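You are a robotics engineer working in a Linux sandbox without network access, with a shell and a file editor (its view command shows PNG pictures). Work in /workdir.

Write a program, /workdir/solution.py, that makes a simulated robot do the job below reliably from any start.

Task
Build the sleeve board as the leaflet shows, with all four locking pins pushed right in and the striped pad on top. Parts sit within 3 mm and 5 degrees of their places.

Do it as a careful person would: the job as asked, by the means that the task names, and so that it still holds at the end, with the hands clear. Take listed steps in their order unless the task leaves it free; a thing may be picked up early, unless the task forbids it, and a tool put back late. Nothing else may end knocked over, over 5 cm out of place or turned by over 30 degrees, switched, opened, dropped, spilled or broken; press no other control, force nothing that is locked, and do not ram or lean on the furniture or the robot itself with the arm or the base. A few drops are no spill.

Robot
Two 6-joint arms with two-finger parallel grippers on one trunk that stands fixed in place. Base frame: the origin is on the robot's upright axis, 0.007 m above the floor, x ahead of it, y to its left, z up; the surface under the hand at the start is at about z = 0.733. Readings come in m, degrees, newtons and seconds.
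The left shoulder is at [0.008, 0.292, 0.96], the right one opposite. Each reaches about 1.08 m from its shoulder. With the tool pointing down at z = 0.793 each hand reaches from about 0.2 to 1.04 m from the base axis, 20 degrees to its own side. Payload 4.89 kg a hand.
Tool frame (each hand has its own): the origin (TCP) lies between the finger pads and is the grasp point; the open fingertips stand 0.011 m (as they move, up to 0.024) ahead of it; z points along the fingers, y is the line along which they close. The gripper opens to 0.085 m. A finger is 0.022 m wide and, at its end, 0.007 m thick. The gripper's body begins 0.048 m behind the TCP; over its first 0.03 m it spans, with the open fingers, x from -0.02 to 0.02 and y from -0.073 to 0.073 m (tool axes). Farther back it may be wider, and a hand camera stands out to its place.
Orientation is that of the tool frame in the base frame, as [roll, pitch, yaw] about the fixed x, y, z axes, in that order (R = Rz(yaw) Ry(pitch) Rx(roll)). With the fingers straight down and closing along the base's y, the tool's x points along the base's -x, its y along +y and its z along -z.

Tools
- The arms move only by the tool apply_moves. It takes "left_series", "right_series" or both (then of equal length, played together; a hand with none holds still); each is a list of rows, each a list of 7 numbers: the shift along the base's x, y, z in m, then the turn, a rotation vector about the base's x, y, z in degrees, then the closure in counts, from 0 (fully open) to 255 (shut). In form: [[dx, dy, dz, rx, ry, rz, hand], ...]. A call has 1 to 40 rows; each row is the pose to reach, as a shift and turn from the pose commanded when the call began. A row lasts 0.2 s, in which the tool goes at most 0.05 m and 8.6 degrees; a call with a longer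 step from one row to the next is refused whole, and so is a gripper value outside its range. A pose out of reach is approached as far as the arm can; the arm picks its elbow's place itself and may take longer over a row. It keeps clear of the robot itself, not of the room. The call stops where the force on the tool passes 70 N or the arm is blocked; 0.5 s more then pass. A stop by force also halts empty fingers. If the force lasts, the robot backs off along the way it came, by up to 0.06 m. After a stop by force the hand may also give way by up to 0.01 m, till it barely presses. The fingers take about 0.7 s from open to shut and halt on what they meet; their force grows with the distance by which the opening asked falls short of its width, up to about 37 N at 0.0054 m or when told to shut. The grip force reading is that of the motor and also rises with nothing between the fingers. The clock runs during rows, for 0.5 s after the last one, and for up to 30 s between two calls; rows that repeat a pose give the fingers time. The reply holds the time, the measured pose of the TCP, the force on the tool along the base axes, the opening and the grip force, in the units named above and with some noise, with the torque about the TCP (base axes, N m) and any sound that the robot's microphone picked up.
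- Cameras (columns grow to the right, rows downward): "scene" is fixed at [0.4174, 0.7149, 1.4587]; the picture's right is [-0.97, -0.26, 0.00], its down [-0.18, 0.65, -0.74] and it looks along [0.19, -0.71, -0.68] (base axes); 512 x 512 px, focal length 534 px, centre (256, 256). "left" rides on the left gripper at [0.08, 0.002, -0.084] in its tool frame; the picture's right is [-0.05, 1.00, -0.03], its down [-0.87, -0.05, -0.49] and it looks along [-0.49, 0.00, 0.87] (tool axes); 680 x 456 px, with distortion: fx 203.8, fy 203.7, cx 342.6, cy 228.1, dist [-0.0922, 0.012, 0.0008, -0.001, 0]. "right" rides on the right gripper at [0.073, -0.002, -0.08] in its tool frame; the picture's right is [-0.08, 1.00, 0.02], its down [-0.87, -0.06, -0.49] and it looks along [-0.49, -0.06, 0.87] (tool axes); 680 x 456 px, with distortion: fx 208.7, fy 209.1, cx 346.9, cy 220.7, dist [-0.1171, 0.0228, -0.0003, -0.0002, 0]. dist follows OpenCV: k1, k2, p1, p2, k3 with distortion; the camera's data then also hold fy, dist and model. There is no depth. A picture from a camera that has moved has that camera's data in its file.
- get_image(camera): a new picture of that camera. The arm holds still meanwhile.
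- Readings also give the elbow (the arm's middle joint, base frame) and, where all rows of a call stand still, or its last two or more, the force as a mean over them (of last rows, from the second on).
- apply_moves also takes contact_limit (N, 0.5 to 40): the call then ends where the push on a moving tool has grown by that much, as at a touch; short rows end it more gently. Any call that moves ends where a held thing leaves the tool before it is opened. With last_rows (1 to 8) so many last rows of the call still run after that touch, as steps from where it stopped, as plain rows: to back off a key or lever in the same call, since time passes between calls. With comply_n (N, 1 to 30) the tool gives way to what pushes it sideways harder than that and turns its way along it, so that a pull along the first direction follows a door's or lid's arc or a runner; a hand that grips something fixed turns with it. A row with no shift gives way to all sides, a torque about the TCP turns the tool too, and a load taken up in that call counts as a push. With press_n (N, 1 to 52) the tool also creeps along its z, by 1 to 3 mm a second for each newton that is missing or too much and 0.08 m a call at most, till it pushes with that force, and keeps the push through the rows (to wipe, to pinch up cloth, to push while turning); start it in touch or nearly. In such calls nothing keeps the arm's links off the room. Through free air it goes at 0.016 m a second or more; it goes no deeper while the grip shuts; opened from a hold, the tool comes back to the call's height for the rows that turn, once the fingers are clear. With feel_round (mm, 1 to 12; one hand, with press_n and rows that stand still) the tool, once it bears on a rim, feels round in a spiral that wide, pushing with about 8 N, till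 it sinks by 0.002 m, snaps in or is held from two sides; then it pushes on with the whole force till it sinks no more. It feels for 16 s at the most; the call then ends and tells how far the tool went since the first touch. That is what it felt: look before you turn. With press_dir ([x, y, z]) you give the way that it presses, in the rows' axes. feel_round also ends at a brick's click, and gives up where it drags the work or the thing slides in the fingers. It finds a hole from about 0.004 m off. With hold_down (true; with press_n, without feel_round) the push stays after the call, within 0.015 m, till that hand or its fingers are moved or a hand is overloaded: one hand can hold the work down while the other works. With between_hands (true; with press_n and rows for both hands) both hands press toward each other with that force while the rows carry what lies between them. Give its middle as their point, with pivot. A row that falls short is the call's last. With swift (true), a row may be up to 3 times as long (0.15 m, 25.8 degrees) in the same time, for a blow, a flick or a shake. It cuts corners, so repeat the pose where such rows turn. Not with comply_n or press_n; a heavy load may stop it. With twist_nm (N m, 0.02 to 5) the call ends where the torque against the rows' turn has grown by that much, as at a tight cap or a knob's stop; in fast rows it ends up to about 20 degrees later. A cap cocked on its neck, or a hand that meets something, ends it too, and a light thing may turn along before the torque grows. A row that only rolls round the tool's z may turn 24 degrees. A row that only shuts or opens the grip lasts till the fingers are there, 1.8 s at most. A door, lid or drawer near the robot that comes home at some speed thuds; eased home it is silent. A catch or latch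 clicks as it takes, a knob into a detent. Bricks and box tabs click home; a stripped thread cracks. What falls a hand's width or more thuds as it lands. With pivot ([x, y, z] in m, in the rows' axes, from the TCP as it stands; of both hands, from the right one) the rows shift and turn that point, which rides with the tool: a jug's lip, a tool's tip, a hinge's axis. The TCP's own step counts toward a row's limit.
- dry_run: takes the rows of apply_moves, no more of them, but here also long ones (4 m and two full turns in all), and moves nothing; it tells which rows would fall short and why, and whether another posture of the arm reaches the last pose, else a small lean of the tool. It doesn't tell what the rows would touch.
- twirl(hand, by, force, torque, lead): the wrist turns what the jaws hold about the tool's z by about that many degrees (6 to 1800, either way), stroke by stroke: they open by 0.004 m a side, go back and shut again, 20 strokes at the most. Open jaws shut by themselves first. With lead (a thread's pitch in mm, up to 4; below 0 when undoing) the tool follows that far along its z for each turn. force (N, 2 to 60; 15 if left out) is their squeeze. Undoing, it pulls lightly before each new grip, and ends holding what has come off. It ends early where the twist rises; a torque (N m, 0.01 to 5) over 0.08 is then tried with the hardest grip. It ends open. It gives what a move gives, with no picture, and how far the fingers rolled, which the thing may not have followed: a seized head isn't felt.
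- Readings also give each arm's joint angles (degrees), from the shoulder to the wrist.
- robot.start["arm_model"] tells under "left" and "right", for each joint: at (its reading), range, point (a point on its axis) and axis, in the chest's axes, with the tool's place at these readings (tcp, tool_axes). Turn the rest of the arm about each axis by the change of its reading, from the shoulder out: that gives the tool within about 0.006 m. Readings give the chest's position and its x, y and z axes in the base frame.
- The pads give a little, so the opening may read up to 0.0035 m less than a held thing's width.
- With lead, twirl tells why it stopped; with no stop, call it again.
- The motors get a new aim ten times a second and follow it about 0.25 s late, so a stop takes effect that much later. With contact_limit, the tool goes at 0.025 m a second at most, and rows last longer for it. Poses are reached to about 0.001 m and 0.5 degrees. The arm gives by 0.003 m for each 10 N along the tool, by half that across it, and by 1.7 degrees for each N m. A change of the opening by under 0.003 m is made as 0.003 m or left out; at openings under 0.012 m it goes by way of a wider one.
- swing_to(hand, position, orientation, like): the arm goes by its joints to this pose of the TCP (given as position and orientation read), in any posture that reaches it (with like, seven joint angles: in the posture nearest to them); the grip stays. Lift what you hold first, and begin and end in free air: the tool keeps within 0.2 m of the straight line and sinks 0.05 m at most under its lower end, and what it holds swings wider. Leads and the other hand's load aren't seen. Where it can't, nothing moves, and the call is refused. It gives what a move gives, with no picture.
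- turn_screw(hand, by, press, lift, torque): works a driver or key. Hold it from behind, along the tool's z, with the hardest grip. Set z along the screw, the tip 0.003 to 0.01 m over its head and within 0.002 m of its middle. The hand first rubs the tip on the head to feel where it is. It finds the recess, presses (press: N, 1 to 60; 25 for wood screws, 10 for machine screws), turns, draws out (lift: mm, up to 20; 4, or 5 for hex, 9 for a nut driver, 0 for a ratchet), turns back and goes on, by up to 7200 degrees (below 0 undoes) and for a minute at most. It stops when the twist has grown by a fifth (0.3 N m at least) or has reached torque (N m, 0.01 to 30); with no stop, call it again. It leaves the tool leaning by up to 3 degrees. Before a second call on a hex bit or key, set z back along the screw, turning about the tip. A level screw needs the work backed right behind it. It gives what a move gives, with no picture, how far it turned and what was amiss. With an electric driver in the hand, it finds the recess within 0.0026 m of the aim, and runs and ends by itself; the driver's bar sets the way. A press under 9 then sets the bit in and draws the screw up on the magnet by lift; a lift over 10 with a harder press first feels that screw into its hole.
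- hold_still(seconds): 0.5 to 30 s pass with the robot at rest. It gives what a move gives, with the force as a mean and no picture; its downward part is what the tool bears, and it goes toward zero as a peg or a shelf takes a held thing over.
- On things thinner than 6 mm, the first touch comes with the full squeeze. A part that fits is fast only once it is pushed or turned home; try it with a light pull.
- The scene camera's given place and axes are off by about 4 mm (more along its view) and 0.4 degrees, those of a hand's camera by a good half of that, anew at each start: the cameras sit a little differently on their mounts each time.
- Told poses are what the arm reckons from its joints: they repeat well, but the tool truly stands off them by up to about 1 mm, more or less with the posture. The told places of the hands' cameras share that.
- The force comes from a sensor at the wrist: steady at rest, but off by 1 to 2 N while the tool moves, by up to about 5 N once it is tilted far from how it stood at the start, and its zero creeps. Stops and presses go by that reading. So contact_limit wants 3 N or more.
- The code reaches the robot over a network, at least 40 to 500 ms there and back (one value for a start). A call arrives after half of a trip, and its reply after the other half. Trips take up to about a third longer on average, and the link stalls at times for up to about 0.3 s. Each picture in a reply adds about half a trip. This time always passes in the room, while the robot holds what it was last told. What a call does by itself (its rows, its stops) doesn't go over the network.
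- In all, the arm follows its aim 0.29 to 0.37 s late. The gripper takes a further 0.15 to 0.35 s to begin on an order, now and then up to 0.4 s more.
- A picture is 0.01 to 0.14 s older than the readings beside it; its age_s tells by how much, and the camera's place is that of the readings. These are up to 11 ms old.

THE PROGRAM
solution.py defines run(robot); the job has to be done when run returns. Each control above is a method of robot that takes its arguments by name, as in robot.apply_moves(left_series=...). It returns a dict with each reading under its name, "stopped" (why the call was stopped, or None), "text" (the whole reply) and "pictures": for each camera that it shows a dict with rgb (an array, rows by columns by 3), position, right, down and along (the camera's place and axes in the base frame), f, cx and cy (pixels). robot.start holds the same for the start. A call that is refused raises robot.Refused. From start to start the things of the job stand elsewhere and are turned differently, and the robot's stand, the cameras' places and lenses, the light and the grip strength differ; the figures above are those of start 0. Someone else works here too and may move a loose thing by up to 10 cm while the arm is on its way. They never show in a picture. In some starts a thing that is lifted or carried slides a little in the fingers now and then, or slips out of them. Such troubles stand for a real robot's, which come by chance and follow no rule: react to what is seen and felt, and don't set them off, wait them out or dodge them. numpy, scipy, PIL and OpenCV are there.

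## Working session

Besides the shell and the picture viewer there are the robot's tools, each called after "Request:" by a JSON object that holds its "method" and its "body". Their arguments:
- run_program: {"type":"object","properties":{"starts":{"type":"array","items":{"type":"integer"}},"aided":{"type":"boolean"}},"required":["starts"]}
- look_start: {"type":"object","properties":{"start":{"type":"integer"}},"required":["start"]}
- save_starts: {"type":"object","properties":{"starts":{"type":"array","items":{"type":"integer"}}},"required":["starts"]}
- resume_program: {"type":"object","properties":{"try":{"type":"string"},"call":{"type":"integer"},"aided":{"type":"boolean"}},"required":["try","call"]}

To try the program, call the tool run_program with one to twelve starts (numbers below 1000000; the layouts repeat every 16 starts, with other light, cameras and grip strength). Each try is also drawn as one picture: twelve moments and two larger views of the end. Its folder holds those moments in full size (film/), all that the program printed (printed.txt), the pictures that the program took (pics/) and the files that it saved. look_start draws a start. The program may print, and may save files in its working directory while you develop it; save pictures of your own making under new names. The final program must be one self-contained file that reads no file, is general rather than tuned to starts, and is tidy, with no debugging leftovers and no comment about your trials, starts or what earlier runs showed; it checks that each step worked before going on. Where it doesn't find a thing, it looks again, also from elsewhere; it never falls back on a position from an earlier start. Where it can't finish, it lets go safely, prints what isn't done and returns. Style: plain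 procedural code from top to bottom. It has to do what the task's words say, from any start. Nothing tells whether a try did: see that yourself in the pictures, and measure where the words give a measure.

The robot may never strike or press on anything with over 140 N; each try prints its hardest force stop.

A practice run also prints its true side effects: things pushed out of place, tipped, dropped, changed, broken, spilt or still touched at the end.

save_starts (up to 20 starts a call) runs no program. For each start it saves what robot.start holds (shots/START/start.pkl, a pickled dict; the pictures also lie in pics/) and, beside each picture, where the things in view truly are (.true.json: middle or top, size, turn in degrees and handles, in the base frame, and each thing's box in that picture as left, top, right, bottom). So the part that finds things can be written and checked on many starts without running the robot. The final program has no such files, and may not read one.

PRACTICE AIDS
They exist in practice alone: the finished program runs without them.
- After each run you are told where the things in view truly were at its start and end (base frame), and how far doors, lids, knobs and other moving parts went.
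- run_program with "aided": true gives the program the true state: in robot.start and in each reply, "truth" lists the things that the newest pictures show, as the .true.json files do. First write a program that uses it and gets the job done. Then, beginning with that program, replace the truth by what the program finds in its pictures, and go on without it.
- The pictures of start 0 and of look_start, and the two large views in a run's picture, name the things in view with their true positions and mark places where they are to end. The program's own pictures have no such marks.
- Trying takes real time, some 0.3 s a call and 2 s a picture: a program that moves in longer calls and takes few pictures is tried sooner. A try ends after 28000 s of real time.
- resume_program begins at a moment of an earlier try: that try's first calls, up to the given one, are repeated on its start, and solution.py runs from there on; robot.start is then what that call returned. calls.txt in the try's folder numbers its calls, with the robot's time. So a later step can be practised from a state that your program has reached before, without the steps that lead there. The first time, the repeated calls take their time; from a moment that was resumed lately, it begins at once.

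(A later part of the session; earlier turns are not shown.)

View /tmp/top.png

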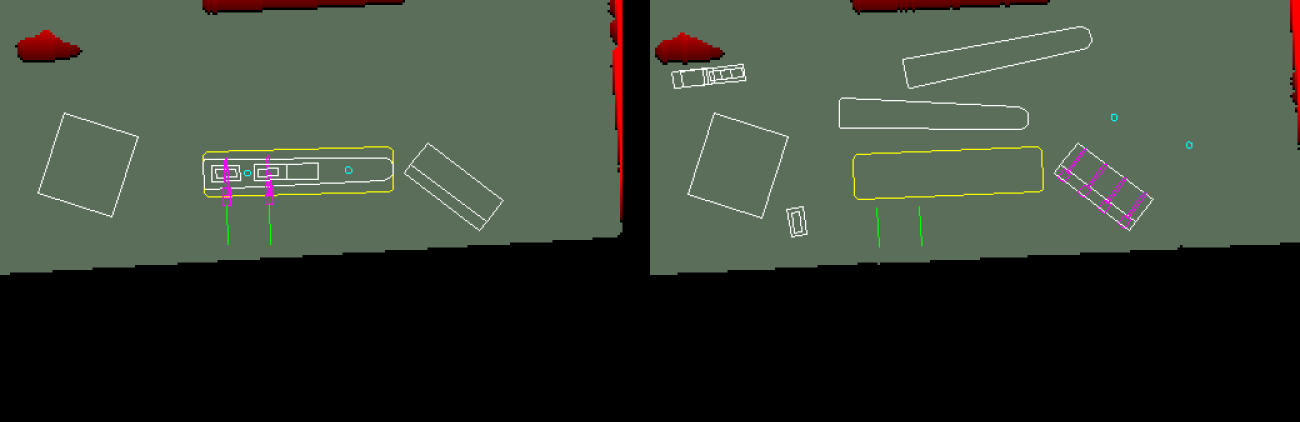

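```bash
cd /workdir; wc -l src/*; ls runs | tail -20
```

```text
    23 src/00_head.py
    55 src/10_geometry.py
   112 src/20_shapes.py
   109 src/30_arms.py
   251 src/40_views.py
   456 src/50_find.py
   285 src/60_moves.py
   177 src/70_survey.py
   313 src/80_handle.py
   364 src/85_mount.py
    52 src/90_run.py
  2197 total
039_start3035
040_start3000
040_start3001
040_start3004
040_start3005
040_start3022
041_start161
041_start163
041_start186
041_start3000
042_start11
042_start163
042_start186
042_start3008
043_start4001
043_start4002
043_start4003
043_start4004
044_start4002
044_start4004
```

```bash
cd /workdir; cat src/00_head.py src/10_geometry.py src/20_shapes.py src/30_arms.py
```

```text
"""Builds the sleeve board: base, two posts, two pins, arm board, two pins, two dowels, pad."""
import copy
import functools
import itertools

import cv2
import numpy as np
from scipy import ndimage
from scipy.spatial import ConvexHull
from scipy.spatial.distance import cdist
from scipy.spatial.transform import Rotation

X, Y, Z = np.eye(3)
HANDS = ("left", "right")
PINS = ("pin 1", "pin 2", "pin 3", "pin 4")
DOWELS = ("dowel 1", "dowel 2")
ORDER = ("post", "knee", *PINS[:2], "arm", *PINS[2:], *DOWELS, "pad")


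class Setback(Exception):
    """A step didn't work; the text tells how."""


# ---------------------------------------------------------------- geometry

def unit(v):
    v = np.asarray(v, float)
    return v / np.maximum(np.linalg.norm(v, axis=-1, keepdims=True), 1e-12)


def turn(axis, degrees):
    return Rotation.from_rotvec(np.asarray(axis, float) * np.radians(degrees)).as_matrix()


def rotvec(R):
    return Rotation.from_matrix(R).as_rotvec(degrees=True)


def frame(p=(0, 0, 0), R=np.eye(3)):
    T = np.eye(4)
    T[:3, :3], T[:3, 3] = R, p
    return T


def inverse(T):
    return frame(-T[:3, :3].T @ T[:3, 3], T[:3, :3].T)


def place(T, points):
    return np.asarray(points, float) @ T[:3, :3].T + T[:3, 3]


def shifted(T, by):
    return frame(T[:3, 3] + by, T[:3, :3])


def heading(v):
    return np.degrees(np.arctan2(v[1], v[0]))


def angle_between(a, b):
    return np.degrees(np.arccos(np.clip(unit(a) @ unit(b), -1, 1)))


def swing(a, b):
    """The smallest rotation that takes direction a to direction b."""
    return turn(unit(np.cross(a, b)), angle_between(a, b))


def between(A, B, share):
    return frame(A[:3, 3] + share * (B - A)[:3, 3], turn(rotvec(B[:3, :3] @ A[:3, :3].T), share) @ A[:3, :3])


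def apart(A, B):
    """Distance and angle between two poses."""
    return np.linalg.norm(A[:3, 3] - B[:3, 3]), np.linalg.norm(rotvec(A[:3, :3] @ B[:3, :3].T))


# ---------------------------------------------------------------- the kit
# Sizes are those of a kit of scale 1; the scale of the kit at hand is measured.
# Boards have x from the slots to the far end and z up from their underside, posts have
# their origin midway between the tenons, pins and dowels have z along their axis.

SLOTS = (-0.145, -0.060)
DOWEL_HOLES = (-0.103, 0.100)
BASE_TOP, BASE_HALF_WIDTH, BOARD = 0.023, 0.045, 0.020
SHOULDER, TENON_END = 0.042, 0.062
ARM_LEVEL = BASE_TOP + 2 * SHOULDER + 0.0008
PIN_HEAD, PIN_LENGTH = 0.020, 0.080
DOWEL_HALF = 0.013
REST_LEDGE = 0.0089


def arm_half_width(x):
    return 0.026 - 0.004 * x / 0.19


def box(xs, ys, zs):
    return np.array(list(itertools.product(xs, ys, zs)), float)


def ring(centre, a, b, radius, corners=16):
    t = np.arange(corners) * 2 * np.pi / corners
    return np.array(centre) + radius * (np.outer(np.cos(t), a) + np.outer(np.sin(t), b))


def lathed(profile):
    return np.vstack([ring((0, 0, z), X, Y, radius, 20) for z, radius in profile])


def plank(half_widths, radii, zs, inset=0.0):
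    """Corner points of a board with rounded corners; each pair is (slot end, far end)."""
    points = []
    for end, half_width, radius in zip((-1, 1), half_widths, radii):
        half_width -= end * radius * (half_widths[1] - half_widths[0]) / 0.38
        for t, side, z in itertools.product(np.linspace(0, np.pi / 2, 6), (-1, 1), zs):
            points.append((end * (0.19 - radius + (radius - inset) * np.cos(t)),
                           side * (half_width - radius + (radius - inset) * np.sin(t)), z))
    return np.array(points)


def make_shape(pieces, rims=()):
    """A shape from convex pieces and the rims of its holes, with samples along its edges."""
    hulls = [ConvexHull(piece) for piece in pieces]
    solids = [np.unique(hull.equations.round(6), axis=0) for hull in hulls]
    edges = []
    for hull, solid in zip(hulls, solids):
        for face, neighbours in enumerate(hull.neighbors):
            for corner, other in enumerate(neighbours):
                n1, n2 = hull.equations[face, :3], hull.equations[other, :3]
                if other > face and n1 @ n2 < 0.9999:
                    a, b = hull.points[np.delete(hull.simplices[face], corner)]
                    edges.append((a, b, n1, n2, [s for s in solids if s is not solid]))
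    for rim, normal in rims:
        edges += [(a, b, normal, normal, []) for a, b in zip(rim, np.roll(rim, 1, 0))]
    rows = []
    for a, b, n1, n2, others in edges:
        count = int(np.linalg.norm(b - a) / 0.0025 + 0.7)
        for t in (np.arange(count) + 0.5) / count:
            p = a + t * (b - a)
            if all((s[:, :3] @ p + s[:, 3]).max() > 1e-5 for s in others):
                rows.append([p, unit(b - a), n1, n2])
    points, along, n1, n2 = np.array(rows).transpose(1, 0, 2)
    corners = np.vstack(pieces)
    return dict(points=points, along=along, n1=n1, n2=n2, solids=solids, pieces=pieces,
                sharp=((n1 * n2).sum(1) < 0.6) | (n1 == n2).all(1), corners=corners,
                radius=np.linalg.norm(corners, axis=1).max())


def make_shapes():
    def slots(z):
        return [(box((x - 0.0204, x + 0.0204), (-0.0083, 0.0083), (z,))[[0, 1, 3, 2]], Z)
                for x in SLOTS]

    def cross_hole(x, half_width, z, radius):
        return [(ring((x, side * half_width, z), X, Z, radius, 10), side * Y) for side in (-1, 1)]

    tenons = [np.vstack([box((-0.02, 0.02), (-0.008, 0.008), (up * SHOULDER, up * 0.058)),
                         box((-0.0186, 0.0186), (-0.0066, 0.0066), (up * TENON_END,))])
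              for up in (-1, 1)]
    tenon_holes = cross_hole(0, 0.008, -0.0523, 0.0039) + cross_hole(0, 0.008, 0.0523, 0.0039)
    horns = [np.vstack([box((0.036,), (-0.016, 0.016), (up * 0.013, up * SHOULDER)),
                        box((0.100,), (-0.016, 0.016), (up * 0.031, up * SHOULDER))])
             for up in (-1, 1)]
    base_rims, arm_rims = slots(BASE_TOP), slots(BOARD)
    for x in SLOTS:
        base_rims += cross_hole(x, BASE_HALF_WIDTH, BASE_TOP - BOARD / 2, 0.0035)
        arm_rims += cross_hole(x, arm_half_width(x), BOARD / 2, 0.0035)
    arm_rims += [(ring((x, 0, BOARD), X, Y, 0.0064), Z) for x in DOWEL_HOLES]
    tapered = (0.030, 0.022), (0.006, 0.020)
    return dict(
        base=make_shape([plank((0.045, 0.045), (0.012, 0.012), (0.003, BASE_TOP))], base_rims),
        arm=make_shape([plank(*tapered, (0, BOARD))], arm_rims),
        pad=make_shape([np.vstack([plank(*tapered, (0, 0.0185)), plank(*tapered, (BOARD,), 0.0015)])]),
        post=make_shape([box((-0.028, 0.028), (-0.016, 0.016), (-SHOULDER, SHOULDER))] + tenons,
                        tenon_holes),
        knee=make_shape([box((-0.028, 0.036), (-0.016, 0.016), (-SHOULDER, SHOULDER))]
                        + horns + tenons, tenon_holes),
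        pin=make_shape([lathed([(0, 0.0073), (0.0007, 0.008), (0.0193, 0.008), (PIN_HEAD, 0.0073)]),
                        lathed([(PIN_HEAD, 0.003), (0.073, 0.003), (PIN_LENGTH, 0.001)])]),
        dowel=make_shape([lathed([(-DOWEL_HALF, 0.0044), (-0.0097, 0.006),
                                  (0.0097, 0.006), (DOWEL_HALF, 0.0044)])]),
        holder=make_shape([box((-0.0775, 0.0775), (-0.085, 0.085), (0, 0.025))]),
        rest=make_shape([box((-0.095, 0.095), (-0.017, 0.039), (0, 0.020)),
                         box((-0.095, 0.095), (-0.039, -0.017), (0, REST_LEDGE))]))


SHAPES = make_shapes()


# ---------------------------------------------------------------- the arms

UPPER_ARM, FOREARM, WRIST_SIDE, WRIST_AHEAD, TOOL_LENGTH = 0.425, 0.392, 0.134, 0.100, 0.242
JOINT_LOW = np.array([-160, -80, 12, -60, 15, -171])
JOINT_HIGH = np.array([160, 108, 158, 267, 165, 171])
LINK_RADII = np.repeat([0.062, 0.052, 0.056, 0.056, 0.050], 6)
FULL_OPENING = 0.085
HAND_EXTRAS = [box((0.060, 0.112), (-0.022, 0.022), (-0.135, -0.074)),
               box((-0.064, -0.035), (-0.022, 0.022), (-0.135, -0.085))]
TRUNK_FRONT, TRUNK_TOP = 0.16, 0.80
OWN_SPACE = np.array([(-0.5, -0.64, 0), (0.95, 0.64, 0)])
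UNSEEN_BEHIND, UNSEEN_ASIDE, UNSEEN_HEIGHT = 0.40, 0.35, 0.52
DOWN = np.diag([-1.0, 1.0, -1.0])


def side_of(hand):
    return 1 if hand == "left" else -1


def other_hand(hand):
    return HANDS[hand == "left"]


def nearest_hands(job, spot):
    return sorted(HANDS, key=lambda hand: np.linalg.norm(job["shoulder"][hand] - spot))


def tool_pose(job, hand):
    reading = job["reading"]
    return frame(reading[hand + "_position"],
                 Rotation.from_euler("xyz", reading[hand + "_orientation"], degrees=True).as_matrix())


def tool_force(job, hand):
    return np.array(job["reading"][hand + "_force"])


def opening(job, hand):
    return job["reading"][hand + "_width"]


def pointing(yaw=0.0, lean=0.0):
    """Fingers down, leaning ahead (away from the camera) by lean, then turned by yaw."""
    return turn(Z, yaw) @ turn(Y, -lean) @ DOWN


def posture(job, hand, T):
    """Joint angles and link end points that bring the tool to T; None if it is out of reach."""
    mirror = np.array([1.0, -side_of(hand), 1.0])
    tool_x, tool_z = T[:3, 0] * mirror, T[:3, 2] * mirror
    wrist = (T[:3, 3] - job["shoulder"][hand]) * mirror - TOOL_LENGTH * tool_z
    spread = np.hypot(wrist[0], wrist[1])
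    if spread < 1.5 * WRIST_SIDE:
        return None
    azimuth = np.arctan2(wrist[1], wrist[0]) - np.arcsin(WRIST_SIDE / spread)
    ahead = np.array([np.cos(azimuth), np.sin(azimuth), 0])
    across = np.array([-ahead[1], ahead[0], 0])
    pitch = np.arctan2(tool_z @ ahead, -tool_z[2])
    link = np.cos(pitch) * ahead + np.sin(pitch) * Z
    knuckle = wrist - WRIST_AHEAD * link - WRIST_SIDE * across
    bend = (knuckle @ knuckle - UPPER_ARM ** 2 - FOREARM ** 2) / (2 * UPPER_ARM * FOREARM)
    if abs(bend) > 1:
        return None
    bend = np.arccos(bend)
    lift = (np.arctan2(knuckle @ ahead, knuckle[2])
            - np.arctan2(FOREARM * np.sin(bend), UPPER_ARM + FOREARM * np.cos(bend)))
    roll = np.arctan2(mirror[1] * (T[:3, 1] * mirror) @ link, -tool_x @ link)
    joints = np.degrees([azimuth, lift, bend, lift + bend + pitch,
                         np.arccos(np.clip(tool_z @ across, -1, 1)), roll])
    if (joints < JOINT_LOW).any() or (joints > JOINT_HIGH).any():
        return None
    elbow = UPPER_ARM * (np.sin(lift) * ahead + np.cos(lift) * Z)
    offset = WRIST_SIDE * across
    links = [(offset, elbow + offset), (elbow, knuckle), (knuckle, knuckle + offset),
             (knuckle + offset, wrist), (wrist, wrist + 0.07 * tool_z)]
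    return joints, np.array(links) * mirror + job["shoulder"][hand]


def fingertip(width):
    """How far the fingertips stand ahead of the TCP at this opening."""
    return np.sqrt(0.057 ** 2 - (width / 2 - 0.006) ** 2) - 0.0328


def hand_pieces(width):
    """The fingers (first two), their links and the gripper's body as boxes in the tool frame."""
    tip, y = fingertip(width), width / 2

    def taper(half, near, near_z, far, far_z):
        return np.stack([box((-half, half), near, (near_z,)), box((-half, half), far, (far_z,))],
                        1).reshape(8, 3)

    finger = [taper(0.011, (y, y + 0.015), tip - 0.038, (y, y + 0.008), tip),
              taper(0.014, (y + 0.006, y + 0.032), tip - 0.066, (y + 0.002, y + 0.022), tip - 0.036),
              taper(0.020, (0.006, y + 0.030), -0.090, (y + 0.002, y + 0.022), tip - 0.040)]
    return ([piece * (1, side, 1) for piece in finger for side in (-1, 1)]
            + [box((-0.020, 0.020), (-0.030, 0.030), (-0.075, -0.047)),
               box((-0.039, 0.039), (-0.043, 0.043), (-0.170, -0.072))])


def arm_pieces(job, hand):
    """Convex pieces in the base frame that cover an arm as it stands."""
    T = tool_pose(job, hand)
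    reached = posture(job, hand, T)
    ball = unit(box(*[(-1, 0, 1)] * 3))
    return ([place(T, piece) for piece in hand_pieces(opening(job, hand)) + HAND_EXTRAS]
            + [np.vstack([end + radius * ball for end in link])
               for link, radius in zip(reached[1] if reached else (), LINK_RADII[::6])])
```

```bash
cd /workdir; cat src/40_views.py src/70_survey.py
```

```text
# ---------------------------------------------------------------- pictures

def camera_pose(job, view):
    """Where the camera truly was: its told place, corrected by the measured error of its mount."""
    error = job["mount"][view["hand"]] + view["error"]
    return view["told"] @ frame(error[:3], Rotation.from_rotvec(error[3:]).as_matrix())


def to_pixels(view, q):
    """Pixels of points in the camera's frame, and whether they lie in the picture.

    Well outside the picture, where the lens's formula folds back, the distortion is held constant."""
    lens = view["lens"]
    depth = np.maximum(q[..., 2], np.hypot(q[..., 0], q[..., 1]) / 3 + 1e-6)
    x, y = q[..., 0] / depth, q[..., 1] / depth
    k1, k2, p1, p2, k3 = lens["dist"]
    rim = 1.5 * (lens["cx"] ** 2 + lens["cy"] ** 2) / lens["f"] ** 2
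    r = np.minimum(x * x + y * y, rim)
    gain = 1 + r * (k1 + r * (k2 + r * k3))
    u = lens["f"] * (x * gain + 2 * p1 * x * y + p2 * (r + 2 * x * x)) + lens["cx"] - 0.5
    v = lens["fy"] * (y * gain + p1 * (r + 2 * y * y) + 2 * p2 * x * y) + lens["cy"] - 0.5
    rows, columns = lens["rgb"].shape[:2]
    return np.stack([u, v], -1), (r < min(rim, 4)) & (u > 6) & (u < columns - 7) & (v > 6) & (v < rows - 7)


def project(job, view, points):
    """Pixels of points in the base frame, and whether the picture shows them past the fingers."""
    pixels, inside = to_pixels(view, place(inverse(camera_pose(job, view)), points))
    return pixels, inside & (pixel_values(view["free"], pixels) > 0)


def pixel_values(image, pixels):
    at = np.clip(np.rint(pixels).astype(int), 0, np.array(image.shape[1::-1]) - 1)
    return image[at[..., 1], at[..., 0]]


def outline_mask(view, pieces):
    """The pixels that convex pieces, given in the camera's frame, cover."""
    mask = np.zeros(view["lens"]["rgb"].shape[:2], np.uint8)
    for piece in pieces:
        if len(piece) <= 12:
            piece = ((piece[:, None] + piece[None]) / 2).reshape(-1, 3)
        piece = piece[piece[:, 2] > 0]
        if len(piece) > 2:
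            pixels = np.rint(to_pixels(view, piece)[0]).astype(np.int32)
            cv2.fillConvexPoly(mask, cv2.convexHull(pixels), 1)
    return mask


def mask_fingers(job, view):
    T = inverse(camera_pose(job, view)) @ view["tool"]
    fingers = outline_mask(view, [place(T, piece) for piece in hand_pieces(view["width"])])
    margin = 7 if view["hand"] in job["calibrated"] else 21
    other_arm = outline_mask(view, [place(inverse(camera_pose(job, view)), piece) for piece in view["other_arm"]])
    view["free"] = 1 - (other_arm | cv2.dilate(fingers, cv2.getStructuringElement(cv2.MORPH_ELLIPSE, (margin,) * 2)))
    return fingers


def known_tint(job, view, what, samples, guess):
    """The tint that the table or the wood has for this camera, from its first views of it."""
    known = job["tints"].setdefault((view["hand"], what), [])
    if len(samples) > 100 and len(known) < 12:
        known.append(np.median(samples, 0))
    return np.median(known or [guess], 0)


def colour_classes(job, view, rgb, fingers):
    """Masks of table, wood, pin heads and stripes, told apart by the tints of table and base board."""
    logs = np.log(cv2.GaussianBlur(rgb, (0, 0), 0.8) + 2)
    tint = logs[..., [0, 2]] - logs[..., [1]]
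    grey = np.median(tint[fingers], 0)
    spots = box(np.arange(0.3, 0.9, 0.01), np.arange(-0.55, 0.55, 0.01), (job["table"],))
    pixels, shown = project(job, view, spots)
    samples = pixel_values(tint, pixels[shown])
    red, blue = (samples - grey).T
    green = known_tint(job, view, "table", samples[(red < 0.05) & (red + blue < -0.08)], grey - 0.2)
    on_base = "base" in job["things"] and silhouette(job, view, job["things"]["base"])
    brown = known_tint(job, view, "wood", tint[on_base & (view["free"] > 0)], green + (0.52, -0.2)) - green
    red, blue = (tint - green).transpose(2, 0, 1)
    warmth = (red - blue) / (brown[0] - brown[1])
    redder = red - brown[0] + 0.3 * (blue - brown[1])
    return dict(table=(red < 0.12) & (red > -0.35) & (abs(blue) < 0.15) & (red + blue < 0.2),
                wood=(red > 0.3 * brown[0]) & (warmth > 0.31) & (redder < 0.4),
                stripes=cv2.blur(np.float32((red + blue > 0.17) & (warmth < 0.41)), (3, 3)) > 0.5,
                red=redder > 0.35)


def edge_maps(rgb):
    """Edge directions as doubled angles, near 0 on plain areas, at several blurs."""
    smooth = cv2.GaussianBlur(rgb, (0, 0), 0.7)
    gv, gu = np.gradient(smooth, axis=(0, 1))
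    doubled = np.dstack([(gu * gu - gv * gv).sum(2), 2 * (gu * gv).sum(2)])
    power = (gu * gu + gv * gv).sum(2)
    doubled /= (0.5 * power + 0.5 * cv2.dilate(power, np.ones((3, 3))) + 25)[..., None]
    return {blur: np.rint(40 * blur * cv2.GaussianBlur(doubled, (0, 0), blur)).astype(np.int8)
            for blur in (0.7, 1.5, 3)}


def interpret(job, view):
    """Adds the masks and edge maps to a view."""
    rgb = view["lens"]["rgb"].astype(np.float32)
    fingers = cv2.erode(mask_fingers(job, view), np.ones((45, 45), np.uint8)) > 0
    colours = colour_classes(job, view, rgb, fingers)
    red, stripes = (cv2.GaussianBlur(np.float32(colours[name]), (0, 0), 0.8) for name in ("red", "stripes"))
    smooth = cv2.blur(rgb, (3, 1))
    view["grain"] = np.median(np.linalg.norm(smooth[2:] - smooth[:-2], axis=2)[view["free"][1:-1] > 0])
    view.update(colours=colours, light=np.dstack([rgb ** 2, 150 ** 2 * red]).astype(np.uint16),
                edges=edge_maps(np.dstack([rgb, 150 * red])), pad_edges=edge_maps(np.dstack([50 * stripes] * 2)))
    return view


def make_view(job, hand, picture):
    u, _, vt = np.linalg.svd(np.array([picture["right"], picture["down"], picture["along"]]).T)
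    return interpret(job, dict(hand=hand, lens=picture, told=frame(picture["position"], u @ vt), error=np.zeros(6),
                               tool=tool_pose(job, hand), width=opening(job, hand),
                               other_arm=arm_pieces(job, other_hand(hand))))


def take_view(job, hand):
    return make_view(job, hand, job["robot"].get_image(camera=hand)["pictures"][hand])


# ---------------------------------------------------------------- fitting shapes to edges

def hidden_by(job, thing, eye, points):
    """Which points the thing hides from the eye."""
    shape, T = SHAPES[thing["kind"]], inverse(thing["T"])
    eye, points = place(T, eye) / job["scale"], place(T, points) / job["scale"]
    hidden = np.zeros(len(points), bool)
    near = np.linalg.norm(np.cross(unit(points - eye), eye), axis=1) < shape["radius"]
    for solid in shape["solids"] if near.any() else ():
        a = solid[:, :3] @ eye + solid[:, 3] + 3e-4
        b = points[near] @ solid[:, :3].T + solid[:, 3] + 3e-4
        t = a / np.where(abs(a - b) < 1e-12, 1e-12, a - b)
        hidden[near] |= np.where(b < a, t, 0).max(1).clip(0) < np.where(b > a, t, 1).min(1).clip(None, 1)
    return hidden


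def visible_edges(job, view, name):
    """Samples on those edges of a thing that this view should show, and the edges' directions."""
    thing = job["things"][name]
    shape, T = SHAPES[thing["kind"]], thing["T"]
    eye = camera_pose(job, view)[:3, 3]
    points = place(T, shape["points"] * job["scale"])
    toward = unit(eye - points) @ T[:3, :3]
    low, high = np.sort([(toward * shape[n]).sum(1) for n in ("n1", "n2")], 0)
    shown = np.where(shape["sharp"], (high > 0.2) & ((low < 0) | (low > 0.15)), low * high < 0)
    index = np.flatnonzero(shown & project(job, view, points)[1])
    for other in job["things"].values():
        if (thing["kind"], other["kind"]) != ("pin", "rest"):
            index = index[~hidden_by(job, other, eye, points[index])]
    return points[index], shape["along"][index] @ T[:3, :3].T


def edge_normals(job, view, points, along):
    pixels = project(job, view, points)[0]
    tangent = project(job, view, points + 1e-4 * along)[0] - pixels
    return pixels, unit(tangent)[:, ::-1] * (-1, 1)


def edge_offsets(view, pixels, normals, span):
    """How far along its normal each sample lies from the picture's edge, and that edge's contrast."""
    steps = np.arange(-span - 1.5, span + 1.6, 0.5)
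    profile = 0
    for aside in (-1, 0, 1):
        at = pixels + aside * normals[:, ::-1] * (-1, 1)
        at = (at[:, None] + normals[:, None] * steps[:, None]).astype(np.float32)
        profile = profile + cv2.remap(view["light"], at, None, cv2.INTER_CUBIC).clip(1) / 3
    slope = np.linalg.norm(profile[:, 3:] - profile[:, :-3], axis=2)
    contrast = np.linalg.norm(np.sqrt(profile[:, 4:-1]) - np.sqrt(profile[:, 1:-4]), axis=2)
    steps = steps[1:-4] + 0.75
    contrast *= (slope[:, 1:-1] >= slope[:, :-2]) & (slope[:, 1:-1] > slope[:, 2:])
    best = (np.sqrt(contrast) * np.exp(-0.5 * (steps / span) ** 2)).argmax(1)
    rows = np.arange(len(best))
    before, peak, after = (slope[rows, best + k] for k in range(3))
    fraction = (before - after) / np.minimum(before - 2 * peak + after, -1e-6)
    return steps[best] + 0.25 * fraction.clip(-1, 1), contrast[rows, best]


def freedom(names, pivot, shift, degrees):
    """Things that move as one in a fit, by about so much along and about the axes of the pivot."""
    return dict(names=names, pivot=pivot, moved=np.zeros(6),
                spread=np.r_[np.broadcast_to(shift, 3), np.radians(np.broadcast_to(degrees, 3))] + 1e-7)


def resting(job, names, shift=0.01, degrees=8):
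    """The freedom of things that can only slide on what they lie on."""
    return freedom(names, frame(job["things"][names[0]]["T"][:3, 3]), (shift, shift, 0), (0, 0, degrees))


def move_things(job, names, change):
    for name in names:
        T = change @ job["things"][name]["T"]
        job["things"][name]["T"] = frame(T[:3, 3], Rotation.from_matrix(T[:3, :3]).as_matrix())


def fit(job, views, groups, spans=(6, 4, 3, 2, 2), calibrate=False):
    """Moves the groups of things till their edges lie on those in the views.

    With calibrate, the cameras' mounts, the kit's scale and the table's height are fitted too."""
    first_view, first_mount = 6 * len(groups), 6 * (len(groups) + len(views))
    loose = 1.0 if calibrate else 1e-5
    wobble = np.repeat([5e-4, 1e-3], 3) * (1.0 if len(views) > 1 else 1e-3)
    spread = np.concatenate([group["spread"] for group in groups] + [wobble] * len(views)
                            + [loose * np.repeat([0.004, 0.005], 3)] * 2 + [loose * np.array([0.1, 0.03])])
    for view in views:
        view["error"] = np.zeros(6)
    for span in spans:
        state = np.concatenate([group["moved"] for group in groups] + [view["error"] for view in views]
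                               + [job["mount"][hand] * calibrate for hand in HANDS] + [np.zeros(2)])
        H, b = np.diag(spread ** -2.0), -state / spread ** 2
        for (v, view), (g, group) in itertools.product(enumerate(views), enumerate(groups)):
            for name in group["names"]:
                points, along = visible_edges(job, view, name)
                if len(points) < 3:
                    continue
                pixels, normals = edge_normals(job, view, points, along)
                offsets, contrast = edge_offsets(view, pixels, normals, span)
                nudged = project(job, view, points + 1e-5 * np.eye(3)[:, None])[0]
                gain = ((nudged - pixels) * normals).sum(2).T / 1e-5

                def effect(T):
                    return np.c_[gain @ T[:3, :3], np.cross(points - T[:3, 3], gain) @ T[:3, :3]]

                foot = np.r_[job["things"][name]["T"][:2, 3], job["table"]]
                by_camera = -effect(camera_pose(job, view))
                J = np.c_[effect(group["pivot"]), by_camera, by_camera,
                          (gain * (points - foot)).sum(1), gain[:, 2]]
                starts = 6 * g, first_view + 6 * v, first_mount + 6 * HANDS.index(view["hand"])
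                columns = np.r_[np.add.outer(starts, np.arange(6)).ravel(), -2, -1]
                weight = (np.clip(contrast / 12 - 0.35, 0, 1) / ((0.25 * span) ** 2 + 1.5 * offsets ** 2)
                          * np.minimum(np.linalg.norm(gain, axis=1) / 1200, 1))
                H[np.ix_(columns, columns)] += J.T @ (J * weight[:, None])
                b[columns] += J.T @ (weight * offsets)
        step = spread * np.linalg.solve(H * np.outer(spread, spread), b * spread)
        steps = iter(step[:-2].reshape(-1, 6))
        for group, change in zip(groups, steps):
            pivot = group["pivot"] @ frame(change[:3], Rotation.from_rotvec(change[3:]).as_matrix())
            move_things(job, group["names"], pivot @ inverse(group["pivot"]))
            group.update(pivot=pivot, moved=group["moved"] + change)
        for view, change in zip(views, steps):
            view["error"] = view["error"] + change
        if calibrate:
            for hand, change in zip(HANDS, steps):
                job["mount"][hand] = job["mount"][hand] + change
            for thing in job["things"].values():
                thing["T"] = shifted(thing["T"], Z * (step[-1] + step[-2] * (thing["T"][2, 3] - job["table"])))
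            job["scale"] *= 1 + step[-2]
            job["table"] += step[-1]


# ---------------------------------------------------------------- looking round

CAMERA_PLACE, CAMERA_AIM = np.array([0.078, 0, -0.083]), unit([-0.3, 0, 0.954])
# Where a hand looks down from: behind the table's front edge, out to its own side, and its turn.
SWEEP = ((0.12, 0.10, -10), (0.34, 0.13, -35), (0.36, 0.42, 20), (0.16, 0.42, -50), (0.04, 0.30, 0))


def viewpoint(target, distance, yaw, lean):
    """The tool pose whose camera has the target in the clear part of its picture."""
    R = pointing(yaw, lean)
    return frame(target - R @ (CAMERA_PLACE + distance * CAMERA_AIM), R)


def in_sight(job, hand, eye, target, ignore):
    """Whether neither the other arm nor a thing stands between this hand's camera and the target."""
    distances = np.arange(0.02, np.linalg.norm(eye - target), 0.008)
    line = target + distances[:, None] * unit(eye - target)
    other = other_hand(hand)
    points, radii = arm_points(job, other, tool_pose(job, other), opening(job, other))
    return (room_around(job, line, ignore, np.minimum(0.15 * distances, 0.012)) > 0
            and (cdist(line, points) - radii).min() > 0.01)


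def viewpoints(job, hand, target, distance, sides=(), ignore=()):
    """Poses that show the target, best from one of these sides and near where the hand is."""
    options = []
    for yaw, lean, farther in itertools.product(range(0, 360, 20), (-10, 10, 30, 45), (0, 0.06, 0.14)):
        T = viewpoint(target, distance + farther, yaw, lean)
        shift, angle = apart(tool_pose(job, hand), T)
        askew = min((angle_between(place(T, CAMERA_PLACE) - target, side) for side in sides), default=0)
        options.append((askew + 150 * farther + 20 * shift + 0.1 * angle, T))
    other = other_hand(hand)
    for _, T in sorted(options, key=lambda option: option[0]):
        if (posture(job, hand, T) and in_sight(job, hand, place(T, CAMERA_PLACE), target, ignore)
                and room_between_arms(job, hand, T, FULL_OPENING, tool_pose(job, other), opening(job, other)) > 0.04):
            yield T


def look_from(job, hand, poses, count=99):
    """Views from the first so many of these poses that the hand can get to."""
    views = []
    for T in itertools.islice((T for T in poses if room_for_hand(job, hand, T, FULL_OPENING) > 0.02), 10):
        if go(job, hand, T, FULL_OPENING):
            views.append(take_view(job, hand))
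            if len(views) == count:
                break
    return views


def sweep(job, hand, variant=0):
    """Views of this hand's half of the table from above; each variant looks from other places."""
    make_way(job, hand)
    side, poses = side_of(hand), []
    for ahead, aside, yaw in SWEEP:
        x = job["front"] + ahead + 0.05 * np.sin(2.0 * variant)
        y = side * (aside + 0.06 * np.sin(4.0 * variant))
        spot = (np.clip(x, 0.33, 0.85), y, job["table"] + 0.30)
        leaning = [frame(spot, pointing(side * yaw + 50 * np.sin(variant), lean)) for lean in (0, 10, 20, -10, -20)]
        poses += [T for T in leaning if room_for_hand(job, hand, T, FULL_OPENING) > 0.02][:1]
    return look_from(job, hand, poses)


def calibration_views(job, hand):
    """Views of the base board's nearer half from well different sides."""
    make_way(job, hand)
    ends = place(job["things"]["base"]["T"], [(-0.09, 0, BASE_TOP), (0.09, 0, BASE_TOP)])
    target = max(ends, key=lambda end: side_of(hand) * end[1])
    views = []
    for yaw, leans in ((0, (35, 25)), (80, (-35, -25, -10)), (20, (-10, 0, 10)), (-80, (35, 25, 10))):
        poses = [viewpoint(target, distance, side_of(hand) * yaw, lean)
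                 for lean in leans for distance in (0.24, 0.30, 0.36)]
        views += look_from(job, hand, [T for T in poses if T[2, 3] > job["table"] + 0.17], 1)
    return views


def survey(job):
    """Finds the table and all parts, and calibrates the hands' cameras on them."""
    job.update(things={}, tints={}, bare=False)
    views = [take_view(job, hand) for hand in HANDS]
    map_table(job, views)
    job["clutter"] *= 0
    for variant in range(3):
        views += sweep(job, "right", variant) + sweep(job, "left", variant)
        if find_base(job, views):
            break
    else:
        raise Setback("the base board is nowhere to be seen")
    for name in ("holder", "arm", "rest", "post"):
        find(job, views, name)
    views += calibration_views(job, "left") + calibration_views(job, "right")
    for spans in ((10, 8, 6, 4), (3, 2, 2)):
        trusted = [name for name in job["things"] if name == "base" or likeness(job, views, name) > 0.65]
        fit(job, views, [resting(job, [name]) for name in trusted], spans, calibrate=True)
        fit(job, views, [resting(job, [name]) for name in job["things"]], (4, 3))
    job["calibrated"] = set(HANDS)
    for view in views:
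        interpret(job, view)
    names = ("holder", "arm", "rest", "pad", "knee", "post", *PINS, *DOWELS)
    for variant in range(3):
        views += sweep(job, "right", variant) + sweep(job, "left", variant) if variant else []
        for name in names:
            if name not in job["things"] or likeness(job, views, name) < 0.7:
                find(job, views, name)
        job["bare"] = False
        map_table(job, views)
        if job["things"].keys() >= set(names):
            break
    corners = np.vstack([corners_of(job, thing) for thing in job["things"].values()])
    reach = np.vstack([OWN_SPACE, corners + (0.28, 0.21, 0), corners - (0, 0.21, 0)])
    job["bounds"] = reach.min(0), reach.max(0)
    job["workplace"] = covered_by(np.vstack([corners + step for step in (0.04 * X, -X, 0.04 * Y, -0.04 * Y)]))
    return True


def free_hands_of(job):
    return [hand for hand in HANDS if hand not in job["load"]]


def views_round(job, spot):
    """Views of a spot on the table from three sides."""
    spot = np.r_[spot[:2], job["table"] + 0.02]
    hand = next(hand for hand in nearest_hands(job, spot) if hand not in job["load"])
    make_way(job, hand)
    views = []
    for yaw in (70, 180, 290):
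        poses = viewpoints(job, hand, spot, 0.27, [turn(Z, yaw) @ (X + 1.5 * Z)], list(job["things"]))
        views += look_from(job, hand, (T for T in poses if T[2, 3] > job["table"] + 0.17), 1)
    return views


def more_views(job, spot):
    """Ever wider sets of views: round the spot, if there is one, then all over the table."""
    views = []
    if spot is not None:
        views += views_round(job, spot)
        yield views
    for variant in range(3):
        yield views + [view for hand in free_hands_of(job) for view in sweep(job, hand, variant)]


def refresh(job, views):
    """Brings up to date the things that these views show to have moved."""
    refit(job, views, resting(job, work(job)))
    for name, thing in list(job["things"].items()):
        close = views_of(job, views, thing)
        doubtful = name not in job["built"] and len(close) > 1 and likeness(job, close, name) < 0.5
        if doubtful and not refit(job, close, resting(job, [name], 0.001, 1)):
            find(job, views, name, fallen=True)
            job["things"].setdefault(name, thing)
            say('   refreshed', name, diff(thing['T'], job['things'][name]['T'])); _check(job, name)  # DEV


def look_for(job, name):
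    """Finds a part anew."""
    for views in more_views(job, job["lost"].get(name)):
        refresh(job, views)
        if find(job, views, name, fallen=True):
            _check(job, name)  # DEV
            return map_table(job, views)
    raise Setback(f"{name} is nowhere to be seen")


def look_for_work(job):
    """Finds the base board anew, with all that is built on it."""
    built = {name: job["things"][name] for name in job["built"]}
    for views in more_views(job, built["base"]["T"][:3, 3]):
        for name in built:
            del job["things"][name]
        found = find(job, views, "base") and job["things"]["base"]["T"]
        job["things"].update(built)
        for yaw in (0, 180) if found is not False else ():
            move_things(job, built, found @ frame(R=turn(Z, yaw)) @ inverse(built["base"]["T"]))
            if refit(job, views, resting(job, work(job))) and likeness(job, views, *built) > 0.7:
                return
    raise Setback("the base board is nowhere to be seen")
```

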